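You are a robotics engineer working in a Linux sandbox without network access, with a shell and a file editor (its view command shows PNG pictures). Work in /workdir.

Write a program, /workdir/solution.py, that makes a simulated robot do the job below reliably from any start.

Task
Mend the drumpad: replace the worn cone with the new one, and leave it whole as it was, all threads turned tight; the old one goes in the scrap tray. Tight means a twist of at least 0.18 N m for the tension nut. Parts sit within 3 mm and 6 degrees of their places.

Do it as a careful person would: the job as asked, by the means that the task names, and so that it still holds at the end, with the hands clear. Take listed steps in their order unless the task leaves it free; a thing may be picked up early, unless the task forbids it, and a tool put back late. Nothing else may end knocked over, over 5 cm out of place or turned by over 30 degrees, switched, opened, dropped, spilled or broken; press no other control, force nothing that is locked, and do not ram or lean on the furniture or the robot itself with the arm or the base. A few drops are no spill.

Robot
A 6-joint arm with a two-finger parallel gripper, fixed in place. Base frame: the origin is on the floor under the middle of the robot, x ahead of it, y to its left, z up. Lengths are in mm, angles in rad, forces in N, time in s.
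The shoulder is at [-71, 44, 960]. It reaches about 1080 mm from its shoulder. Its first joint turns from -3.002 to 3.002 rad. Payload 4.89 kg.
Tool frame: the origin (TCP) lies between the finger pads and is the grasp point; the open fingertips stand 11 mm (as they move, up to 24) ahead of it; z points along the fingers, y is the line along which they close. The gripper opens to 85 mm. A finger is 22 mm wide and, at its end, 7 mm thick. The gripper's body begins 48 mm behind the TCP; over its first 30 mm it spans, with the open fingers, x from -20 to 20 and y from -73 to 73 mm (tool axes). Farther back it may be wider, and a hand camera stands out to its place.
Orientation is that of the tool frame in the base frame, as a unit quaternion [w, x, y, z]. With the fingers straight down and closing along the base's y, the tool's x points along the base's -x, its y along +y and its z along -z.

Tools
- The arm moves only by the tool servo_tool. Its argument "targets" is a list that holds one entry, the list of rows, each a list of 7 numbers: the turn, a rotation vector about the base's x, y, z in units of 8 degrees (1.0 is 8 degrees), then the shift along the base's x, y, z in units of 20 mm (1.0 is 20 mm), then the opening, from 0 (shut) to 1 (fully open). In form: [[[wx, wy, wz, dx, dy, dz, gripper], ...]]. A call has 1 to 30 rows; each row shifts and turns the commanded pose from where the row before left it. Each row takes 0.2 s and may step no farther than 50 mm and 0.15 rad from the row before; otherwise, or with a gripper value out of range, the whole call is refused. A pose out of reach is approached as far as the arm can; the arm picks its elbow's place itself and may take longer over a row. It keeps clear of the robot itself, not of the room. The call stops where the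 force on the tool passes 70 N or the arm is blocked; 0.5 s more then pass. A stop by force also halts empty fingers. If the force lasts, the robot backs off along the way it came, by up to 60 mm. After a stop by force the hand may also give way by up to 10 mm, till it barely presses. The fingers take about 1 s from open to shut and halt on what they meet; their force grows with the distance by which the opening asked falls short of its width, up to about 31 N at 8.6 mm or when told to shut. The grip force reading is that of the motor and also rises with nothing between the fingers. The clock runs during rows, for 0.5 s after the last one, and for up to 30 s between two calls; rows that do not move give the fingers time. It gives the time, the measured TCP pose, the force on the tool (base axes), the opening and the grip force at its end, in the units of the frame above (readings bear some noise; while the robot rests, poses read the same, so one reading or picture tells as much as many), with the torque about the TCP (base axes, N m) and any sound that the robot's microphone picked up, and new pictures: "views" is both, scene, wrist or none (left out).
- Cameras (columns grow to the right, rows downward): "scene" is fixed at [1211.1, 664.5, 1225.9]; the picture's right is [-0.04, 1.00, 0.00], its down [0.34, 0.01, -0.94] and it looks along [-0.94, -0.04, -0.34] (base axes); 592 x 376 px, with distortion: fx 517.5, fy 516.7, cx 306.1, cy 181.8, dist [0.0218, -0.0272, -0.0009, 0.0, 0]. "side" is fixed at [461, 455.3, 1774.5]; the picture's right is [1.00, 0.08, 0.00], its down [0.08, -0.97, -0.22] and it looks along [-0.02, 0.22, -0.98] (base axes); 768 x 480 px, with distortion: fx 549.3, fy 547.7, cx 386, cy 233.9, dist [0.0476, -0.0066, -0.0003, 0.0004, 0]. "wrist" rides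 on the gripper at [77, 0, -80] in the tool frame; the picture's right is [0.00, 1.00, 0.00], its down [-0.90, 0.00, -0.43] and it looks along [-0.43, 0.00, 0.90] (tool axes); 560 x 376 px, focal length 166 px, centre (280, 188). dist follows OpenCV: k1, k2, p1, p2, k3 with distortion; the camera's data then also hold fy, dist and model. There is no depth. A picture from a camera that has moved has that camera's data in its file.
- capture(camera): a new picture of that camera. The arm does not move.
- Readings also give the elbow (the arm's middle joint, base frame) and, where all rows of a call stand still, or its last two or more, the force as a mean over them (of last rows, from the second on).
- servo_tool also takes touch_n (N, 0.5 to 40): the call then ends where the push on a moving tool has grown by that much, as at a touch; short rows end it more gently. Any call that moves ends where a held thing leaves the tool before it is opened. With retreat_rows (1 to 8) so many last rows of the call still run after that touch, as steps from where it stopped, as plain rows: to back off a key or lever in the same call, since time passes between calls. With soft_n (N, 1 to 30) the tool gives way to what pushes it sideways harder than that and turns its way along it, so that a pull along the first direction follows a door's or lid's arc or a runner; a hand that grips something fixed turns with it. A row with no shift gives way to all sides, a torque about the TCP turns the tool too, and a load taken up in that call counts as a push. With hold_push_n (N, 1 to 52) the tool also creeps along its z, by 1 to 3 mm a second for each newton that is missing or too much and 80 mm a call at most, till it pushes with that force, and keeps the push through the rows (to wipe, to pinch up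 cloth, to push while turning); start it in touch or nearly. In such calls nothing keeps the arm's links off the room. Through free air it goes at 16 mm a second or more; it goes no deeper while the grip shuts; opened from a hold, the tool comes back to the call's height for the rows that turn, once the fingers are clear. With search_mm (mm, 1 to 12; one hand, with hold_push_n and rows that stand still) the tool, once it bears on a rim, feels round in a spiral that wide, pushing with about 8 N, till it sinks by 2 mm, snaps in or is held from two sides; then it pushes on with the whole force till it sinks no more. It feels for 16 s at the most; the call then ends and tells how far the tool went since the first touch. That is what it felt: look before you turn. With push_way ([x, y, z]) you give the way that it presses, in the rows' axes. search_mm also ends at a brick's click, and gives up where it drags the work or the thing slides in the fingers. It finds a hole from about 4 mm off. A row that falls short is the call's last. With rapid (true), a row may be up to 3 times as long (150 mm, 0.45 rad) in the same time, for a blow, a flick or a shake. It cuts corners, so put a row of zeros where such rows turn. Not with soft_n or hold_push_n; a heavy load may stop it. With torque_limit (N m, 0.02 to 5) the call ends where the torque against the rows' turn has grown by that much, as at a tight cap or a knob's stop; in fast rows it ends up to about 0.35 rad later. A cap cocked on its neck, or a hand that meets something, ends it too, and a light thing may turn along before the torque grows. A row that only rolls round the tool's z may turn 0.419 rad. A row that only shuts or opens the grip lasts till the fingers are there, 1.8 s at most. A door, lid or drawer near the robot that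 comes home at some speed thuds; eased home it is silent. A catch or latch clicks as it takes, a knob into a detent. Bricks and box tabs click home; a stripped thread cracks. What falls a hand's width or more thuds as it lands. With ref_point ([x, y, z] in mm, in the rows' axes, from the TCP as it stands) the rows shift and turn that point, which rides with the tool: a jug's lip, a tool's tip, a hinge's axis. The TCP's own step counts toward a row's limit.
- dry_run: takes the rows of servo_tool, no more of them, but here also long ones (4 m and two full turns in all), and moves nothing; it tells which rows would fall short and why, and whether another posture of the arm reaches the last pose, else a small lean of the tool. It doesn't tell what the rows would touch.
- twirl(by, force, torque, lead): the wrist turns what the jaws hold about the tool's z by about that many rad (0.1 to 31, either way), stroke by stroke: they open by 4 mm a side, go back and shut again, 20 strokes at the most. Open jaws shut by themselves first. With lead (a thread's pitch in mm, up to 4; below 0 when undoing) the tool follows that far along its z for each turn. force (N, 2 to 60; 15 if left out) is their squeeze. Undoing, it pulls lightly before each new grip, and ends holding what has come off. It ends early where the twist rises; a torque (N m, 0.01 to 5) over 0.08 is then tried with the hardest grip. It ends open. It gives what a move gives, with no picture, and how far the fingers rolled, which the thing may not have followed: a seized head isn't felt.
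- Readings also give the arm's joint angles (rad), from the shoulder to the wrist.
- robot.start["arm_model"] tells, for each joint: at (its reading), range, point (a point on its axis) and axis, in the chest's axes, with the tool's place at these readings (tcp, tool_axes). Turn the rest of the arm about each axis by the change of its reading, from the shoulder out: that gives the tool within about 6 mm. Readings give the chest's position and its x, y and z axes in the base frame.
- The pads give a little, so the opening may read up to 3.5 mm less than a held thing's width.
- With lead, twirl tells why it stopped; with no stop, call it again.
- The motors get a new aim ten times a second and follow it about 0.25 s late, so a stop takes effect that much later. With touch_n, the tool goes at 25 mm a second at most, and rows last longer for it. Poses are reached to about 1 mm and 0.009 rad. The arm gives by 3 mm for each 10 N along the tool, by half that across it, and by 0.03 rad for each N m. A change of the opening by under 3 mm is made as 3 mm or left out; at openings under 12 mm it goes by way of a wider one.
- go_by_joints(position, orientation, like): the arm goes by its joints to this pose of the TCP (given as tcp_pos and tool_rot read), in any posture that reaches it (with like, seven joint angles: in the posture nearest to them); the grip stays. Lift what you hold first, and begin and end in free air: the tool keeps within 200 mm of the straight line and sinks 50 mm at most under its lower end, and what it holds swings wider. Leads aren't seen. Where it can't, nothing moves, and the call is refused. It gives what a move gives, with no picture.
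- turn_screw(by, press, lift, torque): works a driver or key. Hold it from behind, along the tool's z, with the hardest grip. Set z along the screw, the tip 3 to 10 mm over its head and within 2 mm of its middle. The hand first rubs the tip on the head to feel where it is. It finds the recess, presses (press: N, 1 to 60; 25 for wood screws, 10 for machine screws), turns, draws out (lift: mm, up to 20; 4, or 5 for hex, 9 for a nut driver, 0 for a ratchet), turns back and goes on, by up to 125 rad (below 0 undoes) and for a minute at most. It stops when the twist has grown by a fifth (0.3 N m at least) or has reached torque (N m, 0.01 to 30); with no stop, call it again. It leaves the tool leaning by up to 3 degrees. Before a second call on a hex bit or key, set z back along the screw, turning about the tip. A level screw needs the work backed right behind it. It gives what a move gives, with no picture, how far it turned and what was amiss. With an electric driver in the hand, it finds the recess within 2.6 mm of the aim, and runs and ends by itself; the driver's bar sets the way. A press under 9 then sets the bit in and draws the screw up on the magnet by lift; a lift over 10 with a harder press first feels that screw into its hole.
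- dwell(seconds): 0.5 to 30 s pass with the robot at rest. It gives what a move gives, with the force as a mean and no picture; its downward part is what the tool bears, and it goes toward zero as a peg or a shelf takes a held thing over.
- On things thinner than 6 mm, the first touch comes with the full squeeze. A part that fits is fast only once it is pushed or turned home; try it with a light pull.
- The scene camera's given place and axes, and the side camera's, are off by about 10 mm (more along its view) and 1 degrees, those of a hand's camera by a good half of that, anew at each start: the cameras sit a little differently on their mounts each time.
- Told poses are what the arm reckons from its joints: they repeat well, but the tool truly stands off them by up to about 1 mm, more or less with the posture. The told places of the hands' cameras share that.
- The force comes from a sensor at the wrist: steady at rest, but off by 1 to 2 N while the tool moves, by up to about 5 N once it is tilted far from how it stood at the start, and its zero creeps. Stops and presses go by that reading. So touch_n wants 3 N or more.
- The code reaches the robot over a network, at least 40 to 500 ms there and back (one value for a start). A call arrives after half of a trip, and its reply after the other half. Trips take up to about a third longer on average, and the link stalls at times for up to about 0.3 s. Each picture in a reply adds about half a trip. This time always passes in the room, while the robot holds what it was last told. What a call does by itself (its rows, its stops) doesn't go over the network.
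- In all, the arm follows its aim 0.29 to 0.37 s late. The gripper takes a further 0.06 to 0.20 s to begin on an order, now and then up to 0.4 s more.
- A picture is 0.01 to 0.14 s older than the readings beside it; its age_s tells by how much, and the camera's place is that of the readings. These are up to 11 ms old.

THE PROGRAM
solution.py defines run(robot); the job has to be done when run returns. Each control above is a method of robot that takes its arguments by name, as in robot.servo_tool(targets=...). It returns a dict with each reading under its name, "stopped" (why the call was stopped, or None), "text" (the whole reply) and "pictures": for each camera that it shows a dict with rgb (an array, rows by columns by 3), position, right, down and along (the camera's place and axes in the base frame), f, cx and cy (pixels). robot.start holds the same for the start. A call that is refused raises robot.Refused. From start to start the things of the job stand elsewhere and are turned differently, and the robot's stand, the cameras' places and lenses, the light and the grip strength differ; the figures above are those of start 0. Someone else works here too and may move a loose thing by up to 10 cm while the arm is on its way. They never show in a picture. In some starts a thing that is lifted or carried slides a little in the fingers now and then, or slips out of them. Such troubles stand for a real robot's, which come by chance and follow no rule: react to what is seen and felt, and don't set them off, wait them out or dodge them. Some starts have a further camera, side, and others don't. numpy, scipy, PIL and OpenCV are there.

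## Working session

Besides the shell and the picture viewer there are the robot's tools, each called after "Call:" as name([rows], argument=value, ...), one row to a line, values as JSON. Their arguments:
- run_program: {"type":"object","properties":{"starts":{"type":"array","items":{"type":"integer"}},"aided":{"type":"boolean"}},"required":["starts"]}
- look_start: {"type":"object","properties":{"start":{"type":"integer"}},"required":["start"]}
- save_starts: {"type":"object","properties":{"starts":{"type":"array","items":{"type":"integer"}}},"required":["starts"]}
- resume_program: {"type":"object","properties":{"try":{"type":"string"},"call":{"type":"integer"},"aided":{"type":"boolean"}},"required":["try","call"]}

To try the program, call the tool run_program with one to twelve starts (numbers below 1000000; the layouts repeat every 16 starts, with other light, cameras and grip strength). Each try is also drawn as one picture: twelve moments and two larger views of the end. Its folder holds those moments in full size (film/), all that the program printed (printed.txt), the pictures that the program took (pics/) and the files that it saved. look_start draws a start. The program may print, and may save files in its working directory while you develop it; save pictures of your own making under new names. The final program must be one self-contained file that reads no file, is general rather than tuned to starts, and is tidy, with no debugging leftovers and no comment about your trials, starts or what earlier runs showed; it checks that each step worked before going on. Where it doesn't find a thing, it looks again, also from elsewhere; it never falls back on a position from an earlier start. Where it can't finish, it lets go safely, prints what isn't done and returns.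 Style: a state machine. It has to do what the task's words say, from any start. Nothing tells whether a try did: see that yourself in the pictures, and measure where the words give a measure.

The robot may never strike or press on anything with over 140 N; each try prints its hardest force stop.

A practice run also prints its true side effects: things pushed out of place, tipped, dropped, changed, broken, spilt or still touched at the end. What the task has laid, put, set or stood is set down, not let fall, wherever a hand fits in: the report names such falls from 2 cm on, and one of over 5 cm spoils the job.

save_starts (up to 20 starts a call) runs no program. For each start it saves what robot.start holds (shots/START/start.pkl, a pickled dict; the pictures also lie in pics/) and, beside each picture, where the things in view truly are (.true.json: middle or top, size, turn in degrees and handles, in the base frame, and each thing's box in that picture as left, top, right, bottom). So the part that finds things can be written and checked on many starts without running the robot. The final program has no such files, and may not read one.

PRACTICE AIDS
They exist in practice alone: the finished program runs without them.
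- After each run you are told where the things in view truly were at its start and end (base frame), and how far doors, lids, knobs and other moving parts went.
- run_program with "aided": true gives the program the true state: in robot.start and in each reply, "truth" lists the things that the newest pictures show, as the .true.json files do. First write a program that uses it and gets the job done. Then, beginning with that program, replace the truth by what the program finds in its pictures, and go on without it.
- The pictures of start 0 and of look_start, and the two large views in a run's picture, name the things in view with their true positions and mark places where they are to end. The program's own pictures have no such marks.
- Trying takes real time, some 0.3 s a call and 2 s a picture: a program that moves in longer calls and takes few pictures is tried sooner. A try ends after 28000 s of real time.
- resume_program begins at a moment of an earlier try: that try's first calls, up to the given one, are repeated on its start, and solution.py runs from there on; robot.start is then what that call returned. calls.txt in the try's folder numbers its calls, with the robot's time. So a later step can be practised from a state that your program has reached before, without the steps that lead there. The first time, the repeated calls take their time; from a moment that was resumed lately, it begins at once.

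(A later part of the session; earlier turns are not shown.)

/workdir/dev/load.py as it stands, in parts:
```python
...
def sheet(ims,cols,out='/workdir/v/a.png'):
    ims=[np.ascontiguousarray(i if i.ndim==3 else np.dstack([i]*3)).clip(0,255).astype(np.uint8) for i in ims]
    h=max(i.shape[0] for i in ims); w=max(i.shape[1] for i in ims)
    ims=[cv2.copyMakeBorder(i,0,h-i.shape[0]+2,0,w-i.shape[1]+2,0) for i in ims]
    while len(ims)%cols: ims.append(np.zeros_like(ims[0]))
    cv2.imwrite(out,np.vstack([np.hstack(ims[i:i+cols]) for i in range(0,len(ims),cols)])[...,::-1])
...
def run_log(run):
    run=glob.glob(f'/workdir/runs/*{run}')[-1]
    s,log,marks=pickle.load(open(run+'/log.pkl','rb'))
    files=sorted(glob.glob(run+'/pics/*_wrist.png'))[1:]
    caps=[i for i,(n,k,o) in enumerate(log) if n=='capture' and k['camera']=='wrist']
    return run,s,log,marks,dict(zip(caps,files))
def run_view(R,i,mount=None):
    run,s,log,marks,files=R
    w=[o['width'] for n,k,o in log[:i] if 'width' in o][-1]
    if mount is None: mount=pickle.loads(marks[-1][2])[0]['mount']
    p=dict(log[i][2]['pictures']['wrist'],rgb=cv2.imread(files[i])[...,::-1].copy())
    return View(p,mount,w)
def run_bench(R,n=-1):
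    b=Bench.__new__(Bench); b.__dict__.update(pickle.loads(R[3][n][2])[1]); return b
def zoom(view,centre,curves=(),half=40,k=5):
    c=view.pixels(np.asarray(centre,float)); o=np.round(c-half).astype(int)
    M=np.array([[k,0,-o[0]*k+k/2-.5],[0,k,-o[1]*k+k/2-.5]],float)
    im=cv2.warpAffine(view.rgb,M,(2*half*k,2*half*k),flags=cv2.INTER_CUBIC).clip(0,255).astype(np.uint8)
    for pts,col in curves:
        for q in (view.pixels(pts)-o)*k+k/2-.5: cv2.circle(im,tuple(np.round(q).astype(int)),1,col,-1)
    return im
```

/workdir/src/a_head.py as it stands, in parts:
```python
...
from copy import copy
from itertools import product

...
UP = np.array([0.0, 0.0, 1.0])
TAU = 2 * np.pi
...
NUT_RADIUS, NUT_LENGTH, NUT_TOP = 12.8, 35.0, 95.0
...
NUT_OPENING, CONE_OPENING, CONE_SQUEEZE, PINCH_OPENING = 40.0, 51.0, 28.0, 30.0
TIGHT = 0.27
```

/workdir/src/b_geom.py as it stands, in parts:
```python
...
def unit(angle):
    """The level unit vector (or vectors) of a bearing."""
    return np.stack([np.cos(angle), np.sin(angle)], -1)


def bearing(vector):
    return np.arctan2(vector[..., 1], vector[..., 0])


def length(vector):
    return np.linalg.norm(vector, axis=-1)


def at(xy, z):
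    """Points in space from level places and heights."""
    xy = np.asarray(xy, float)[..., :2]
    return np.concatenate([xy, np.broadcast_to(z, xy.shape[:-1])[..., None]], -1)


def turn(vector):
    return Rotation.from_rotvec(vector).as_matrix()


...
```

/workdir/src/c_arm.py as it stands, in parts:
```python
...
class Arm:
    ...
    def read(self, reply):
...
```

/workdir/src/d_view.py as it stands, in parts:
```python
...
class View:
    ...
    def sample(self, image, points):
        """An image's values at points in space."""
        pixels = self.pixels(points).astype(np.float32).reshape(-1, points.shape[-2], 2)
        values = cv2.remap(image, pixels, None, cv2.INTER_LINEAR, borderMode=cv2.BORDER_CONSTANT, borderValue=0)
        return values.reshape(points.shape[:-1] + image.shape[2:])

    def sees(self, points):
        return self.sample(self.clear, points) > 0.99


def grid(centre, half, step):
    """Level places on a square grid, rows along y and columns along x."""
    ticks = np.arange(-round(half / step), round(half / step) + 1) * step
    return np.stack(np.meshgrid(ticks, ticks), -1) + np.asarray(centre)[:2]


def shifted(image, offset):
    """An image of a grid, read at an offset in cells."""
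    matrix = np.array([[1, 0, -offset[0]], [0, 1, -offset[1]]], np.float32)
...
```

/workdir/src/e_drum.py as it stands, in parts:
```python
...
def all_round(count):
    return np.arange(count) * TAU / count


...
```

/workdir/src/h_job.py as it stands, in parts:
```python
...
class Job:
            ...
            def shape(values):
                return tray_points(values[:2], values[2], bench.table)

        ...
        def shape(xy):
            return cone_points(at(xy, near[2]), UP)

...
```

View /workdir/v/a.png

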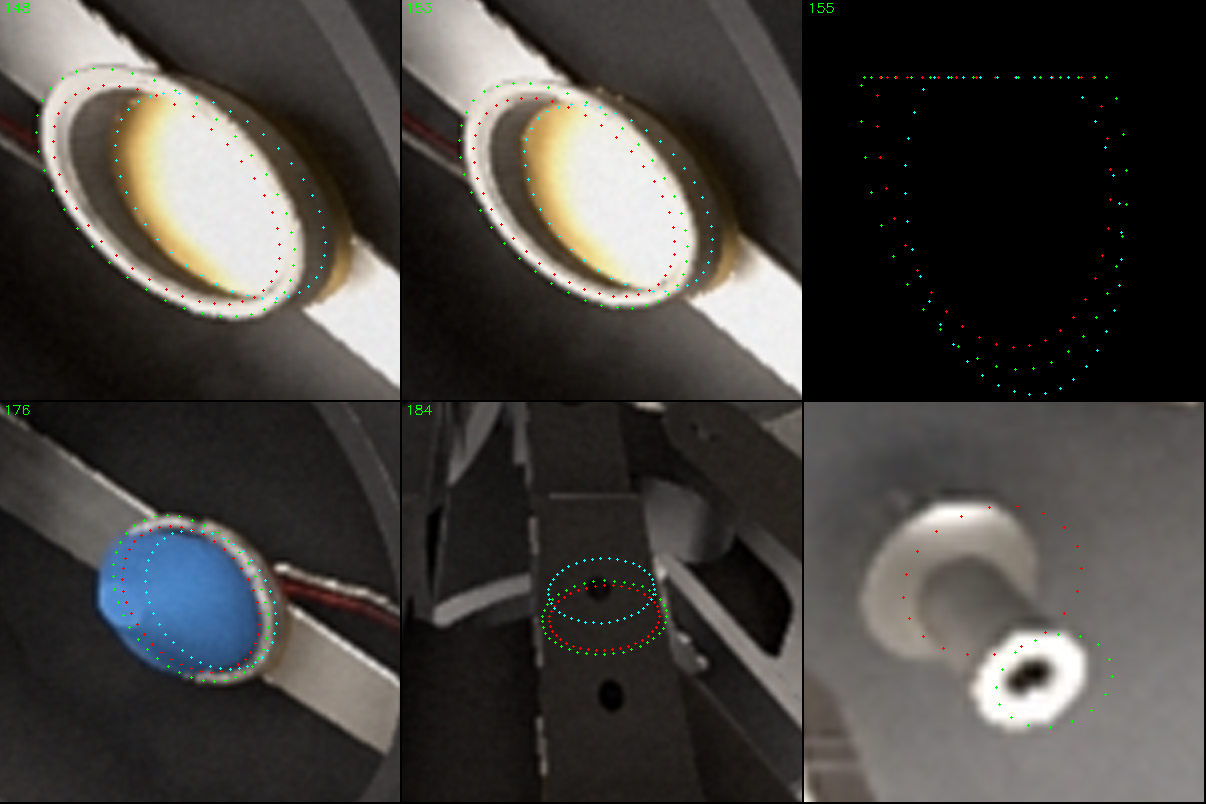

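```bash
cd /workdir; python - <<'E'
import re
s=open('src/d_view.py').read()
s=s.replace('''    def sees(self, points):
        return self.sample(self.clear, points) > 0.99
''','''    def sees(self, points):
        return self.sample(self.clear, points) > 0.99

    @cached_property
    def edges(self):
        """The edges as a field of vectors at twice their normals' angle, about 1 long on any clear edge."""
        colour = cv2.GaussianBlur(np.log(self.rgb + 25.0), (0, 0), 0.7)
        down, right = np.gradient(colour, axis=(0, 1))
        field = np.dstack([(right ** 2 - down ** 2).mean(2), (2 * right * down).mean(2)])
        scale = cv2.dilate(length(field), np.ones((5, 5))) + FAINT_EDGE ** 2
        return (field * (cv2.erode(self.clear, np.ones((3, 3))) / scale)[..., None]).astype(np.float32)
''')
open('src/d_view.py','w').write(s)
s=open('src/a_head.py').read()
s=s.replace('from itertools','from functools import cached_property\nfrom itertools').replace('TIGHT = 0.27','TIGHT = 0.27\nFAINT_EDGE = 0.022')
open('src/a_head.py','w').write(s)
E
cat > src/f2_piece.py <<'E'


# ---------------------------------------------------------------- nuts and cones

class Piece:
    """A small turned part. Its profile gives radius and height from the foot up; it rests at one of some tilts."""

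    def __init__(self, name, foot=(0.0, 0.0, 0.0)):
        self.name = name
        self.radii, self.heights = np.array(self.PROFILE).T
        self.size = self.heights[-1]
        self.stand(foot)

    def stand(self, foot):
        self.middle, self.tilt, self.way = np.asarray(foot) + UP * self.size / 2, 0.0, 0.0

    def posed(self, middle, tilt, way):
        other = copy(self)
        other.middle, other.tilt, other.way = middle, tilt, way
        return other

    def resting(self, xy, floor, tilt, way=0.0):
        lowest = np.min((self.heights - self.size / 2) * np.cos(tilt) - self.radii * np.sin(tilt))
        return self.posed(at(xy, floor - lowest), tilt, way)

    def frame(self):
        """Axes with z from the foot to the top, which leans toward the piece's way."""
        return turn(UP * self.way) @ turn([0.0, self.tilt, 0.0])

    def point(self, height):
        return self.middle + self.frame()[:, 2] * (height - self.size / 2)

    def points(self):
        rings = [at(radius * unit(all_round(12)), height - self.size / 2) for radius, height in self.PROFILE]
        return self.middle + np.vstack(rings) @ self.frame().T

    def contour(self, eye):
        """The ends of the short strokes of which the visible rims and sides consist."""
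        frame, foot = self.frame(), self.point(0.0)
        eye = (eye - foot) @ frame
        curves = [at(radius * unit(np.linspace(0, TAU, int(2.5 * radius) + 4)), height) for radius, height in self.RIMS]
        for (r0, h0), (r1, h1) in zip(self.PROFILE, self.PROFILE[1:]):
            cosine = (r0 + (r1 - r0) / max(h1 - h0, 1e-6) * (eye[2] - h0)) / max(length(eye[:2]), 1e-6)
            for side in (-1, 1) if abs(cosine) < 1 else ():
                way = unit(bearing(eye) + side * np.arccos(cosine))
                curves.append(np.linspace(at(r0 * way, h0), at(r1 * way, h1), int((h1 - h0) / 2.5) + 2))
        strokes = np.vstack([np.stack([curve[:-1], curve[1:]], 1) for curve in curves])
        middles = strokes.mean(1)
        rays = middles[:, None] + ((eye - middles) / length(eye - middles)[:, None])[:, None] * np.arange(1.5, 44, 1.5)[:, None]
        inside = length(rays[..., :2]) < np.interp(rays[..., 2], self.heights, self.radii, 0, 0) - 0.6
        return foot + strokes[~inside.any(1)] @ frame.T

    def match(self, views, shifts):
        """The share of the contour that lies on edges, with the piece shifted by each of some vectors."""
        score, total = 0.0, 0.0
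        for view in views:
            strokes = self.contour(view.place)
            ends = view.pixels(strokes[view.sees(strokes).all(1)])
            if len(ends):
                steps = ends[:, 1] - ends[:, 0]
                pixels = ends.mean(1) + (view.pixels(self.middle + shifts) - view.pixels(self.middle))[:, None]
                edges = cv2.remap(view.edges, pixels.astype(np.float32), None, cv2.INTER_LINEAR)
                score = score - np.tensordot(edges, unit(2 * bearing(steps)) * length(steps)[:, None], 2)
                total += length(steps).sum()
        return np.broadcast_to(score / np.sqrt((total + 30) * (100 * len(views))), len(shifts))

    def adjusted(self, views, half, step, turns=(0.0,)):
        """The best match nearby, shifted on the level and turned, with its score."""
        shifts = at(grid((0, 0), half, step).reshape(-1, 2), 0.0)
        scores = [self.posed(self.middle, self.tilt, self.way + change).match(views, shifts) for change in turns]
        row, column = np.unravel_index(np.argmax(scores), np.shape(scores))
        return self.posed(self.middle + shifts[column], self.tilt, self.way + turns[row]), float(scores[row][column])

    def fitted(self, views, half):
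        lying = 0 < self.tilt < np.pi
        piece = self.adjusted(views, half, 1.0, np.arange(-3, 4) * 0.1 if lying else (0.0,))[0]
        return piece.adjusted(views, 1.5, 0.25, np.arange(-3, 4) * 0.03 if lying else (0.0,))

    def recognised(self, views, xy, floor, half):
        """The resting pose near a place that matches best, with its score."""
        rough = [self.resting(xy, floor, tilt).adjusted(views, half, 1.5, all_round(24) if 0 < tilt < np.pi else (0.0,))[0]
                 for tilt in self.TILTS]
        return max((piece.fitted(views, 3) for piece in rough), key=lambda found: found[1])


class Nut(Piece):
    PROFILE = ((7.3, 0.0), (7.3, 24.0), (NUT_RADIUS, 24.0), (NUT_RADIUS, NUT_LENGTH))
    RIMS = ((3.0, 0.0), *PROFILE[::2], PROFILE[3])
    TILTS = (0.0, 1.33, np.pi)


class Cone(Piece):
    PROFILE = RIMS = ((17.5, 0.0), (17.5, 17.0), (5.0, 36.0))
    TILTS = (0.0, np.pi / 2, 2.15)
E
cat > dev/t9.py <<'E'
exec(open('/workdir/dev/load.py').read())
ims=[]
def test(run,ids,name,cls,near=None):
    R=run_log(run); b=run_bench(R); caps=sorted(R[4]); views=[run_view(R,caps[i]) for i in ids]
    T={tuple(t['centre']):t for i in ids for t in R[2][caps[i]][2]['truth'] if t['name']==name and t['centre'][2]<760}
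    for t in T.values():
        p=cls(name); t0=time.time(); xy=np.array(t['centre'][:2])+(5,-4)
        out=[]
        for tilt in p.TILTS:
            q=p.resting(xy,b.table,tilt).adjusted(views,14,1.5,all_round(24) if 0<tilt<np.pi else (0.,))[0].fitted(views,3); out.append(q)
        q,s=max(out,key=lambda f:f[1])
        print(run,name,t['tilt'],t['yaw'],'->',round(np.degrees(q.tilt)),round(np.degrees(q.way)),q.middle-t['centre'],np.array([o[1] for o in out]),'%.2fs'%(time.time()-t0))
        for v in views[:4]:
            if len(ims)<32: ims.append(zoom(v,q.middle,[(q.contour(v.place).mean(1),(0,255,0))],20,5))
test('015_start59',[-4,-3,-2,-1],'tension nut',Nut)
test('015_start62',[-5,-4,-3,-2],'tension nut',Nut) if 0 else 0
test('015_start62',[-1],'tension nut',Nut)
R=run_log('015_start51'); caps=sorted(R[4]); j=[n for n,i in enumerate(caps) if 207<=i<219]; print(j)
test('015_start51',j[1:5],'tension nut',Nut)
R=run_log('015_start56'); caps=sorted(R[4]); j=[n for n,i in enumerate(caps) if 132<=i<144]; print(j)
test('015_start56',j[1:5],'tension nut',Nut)
test('015_start56',j[1:5],'new cone',Cone)
sheet(ims,8)
E
python dev/t9.py
```

```text
015_start59 tension nut 76 139.0 -> 76 7 [-0.5  -0.75  0.86] [0.1  0.22 0.11] 0.18s
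015_start62 tension nut 0 34.0 -> 0 0 [-0.5   1.25  0.9 ] [0.34 0.22 0.13] 0.06s
015_start62 tension nut 0 -31.0 -> 180 0 [0.5  7.25 0.9 ] [0.21 0.15 0.22] 0.04s
015_start62 tension nut 180 172.0 -> 180 0 [-0.25  0.5   0.9 ] [0.37 0.21 0.46] 0.04s
[27, 28, 29, 30, 31]
015_start51 tension nut 0 126.0 -> 0 0 [-1.25  0.25  1.6 ] [0.38 0.09 0.18] 0.23s
015_start51 tension nut 0 93.0 -> 0 0 [-0.5  0.5  1.6] [0.37 0.12 0.2 ] 0.18s
015_start51 tension nut 0 162.0 -> 0 0 [-1.25  0.5   1.6 ] [0.28 0.1  0.14] 0.18s
[13, 14, 15, 16, 17]
015_start56 tension nut 0 166.0 -> 0 0 [0.  1.5 0.8] [0.31 0.07 0.11] 0.21s
015_start56 tension nut 0 171.0 -> 0 0 [-0.25  1.75  0.8 ] [0.3  0.08 0.13] 0.16s
015_start56 tension nut 0 154.0 -> 0 0 [0.  1.5 0.8] [0.21 0.08 0.12] 0.19s
015_start56 new cone 0 159.0 -> 0 0 [-0.5  1.5  0.3] [0.47 0.26 0.33] 0.36s
```

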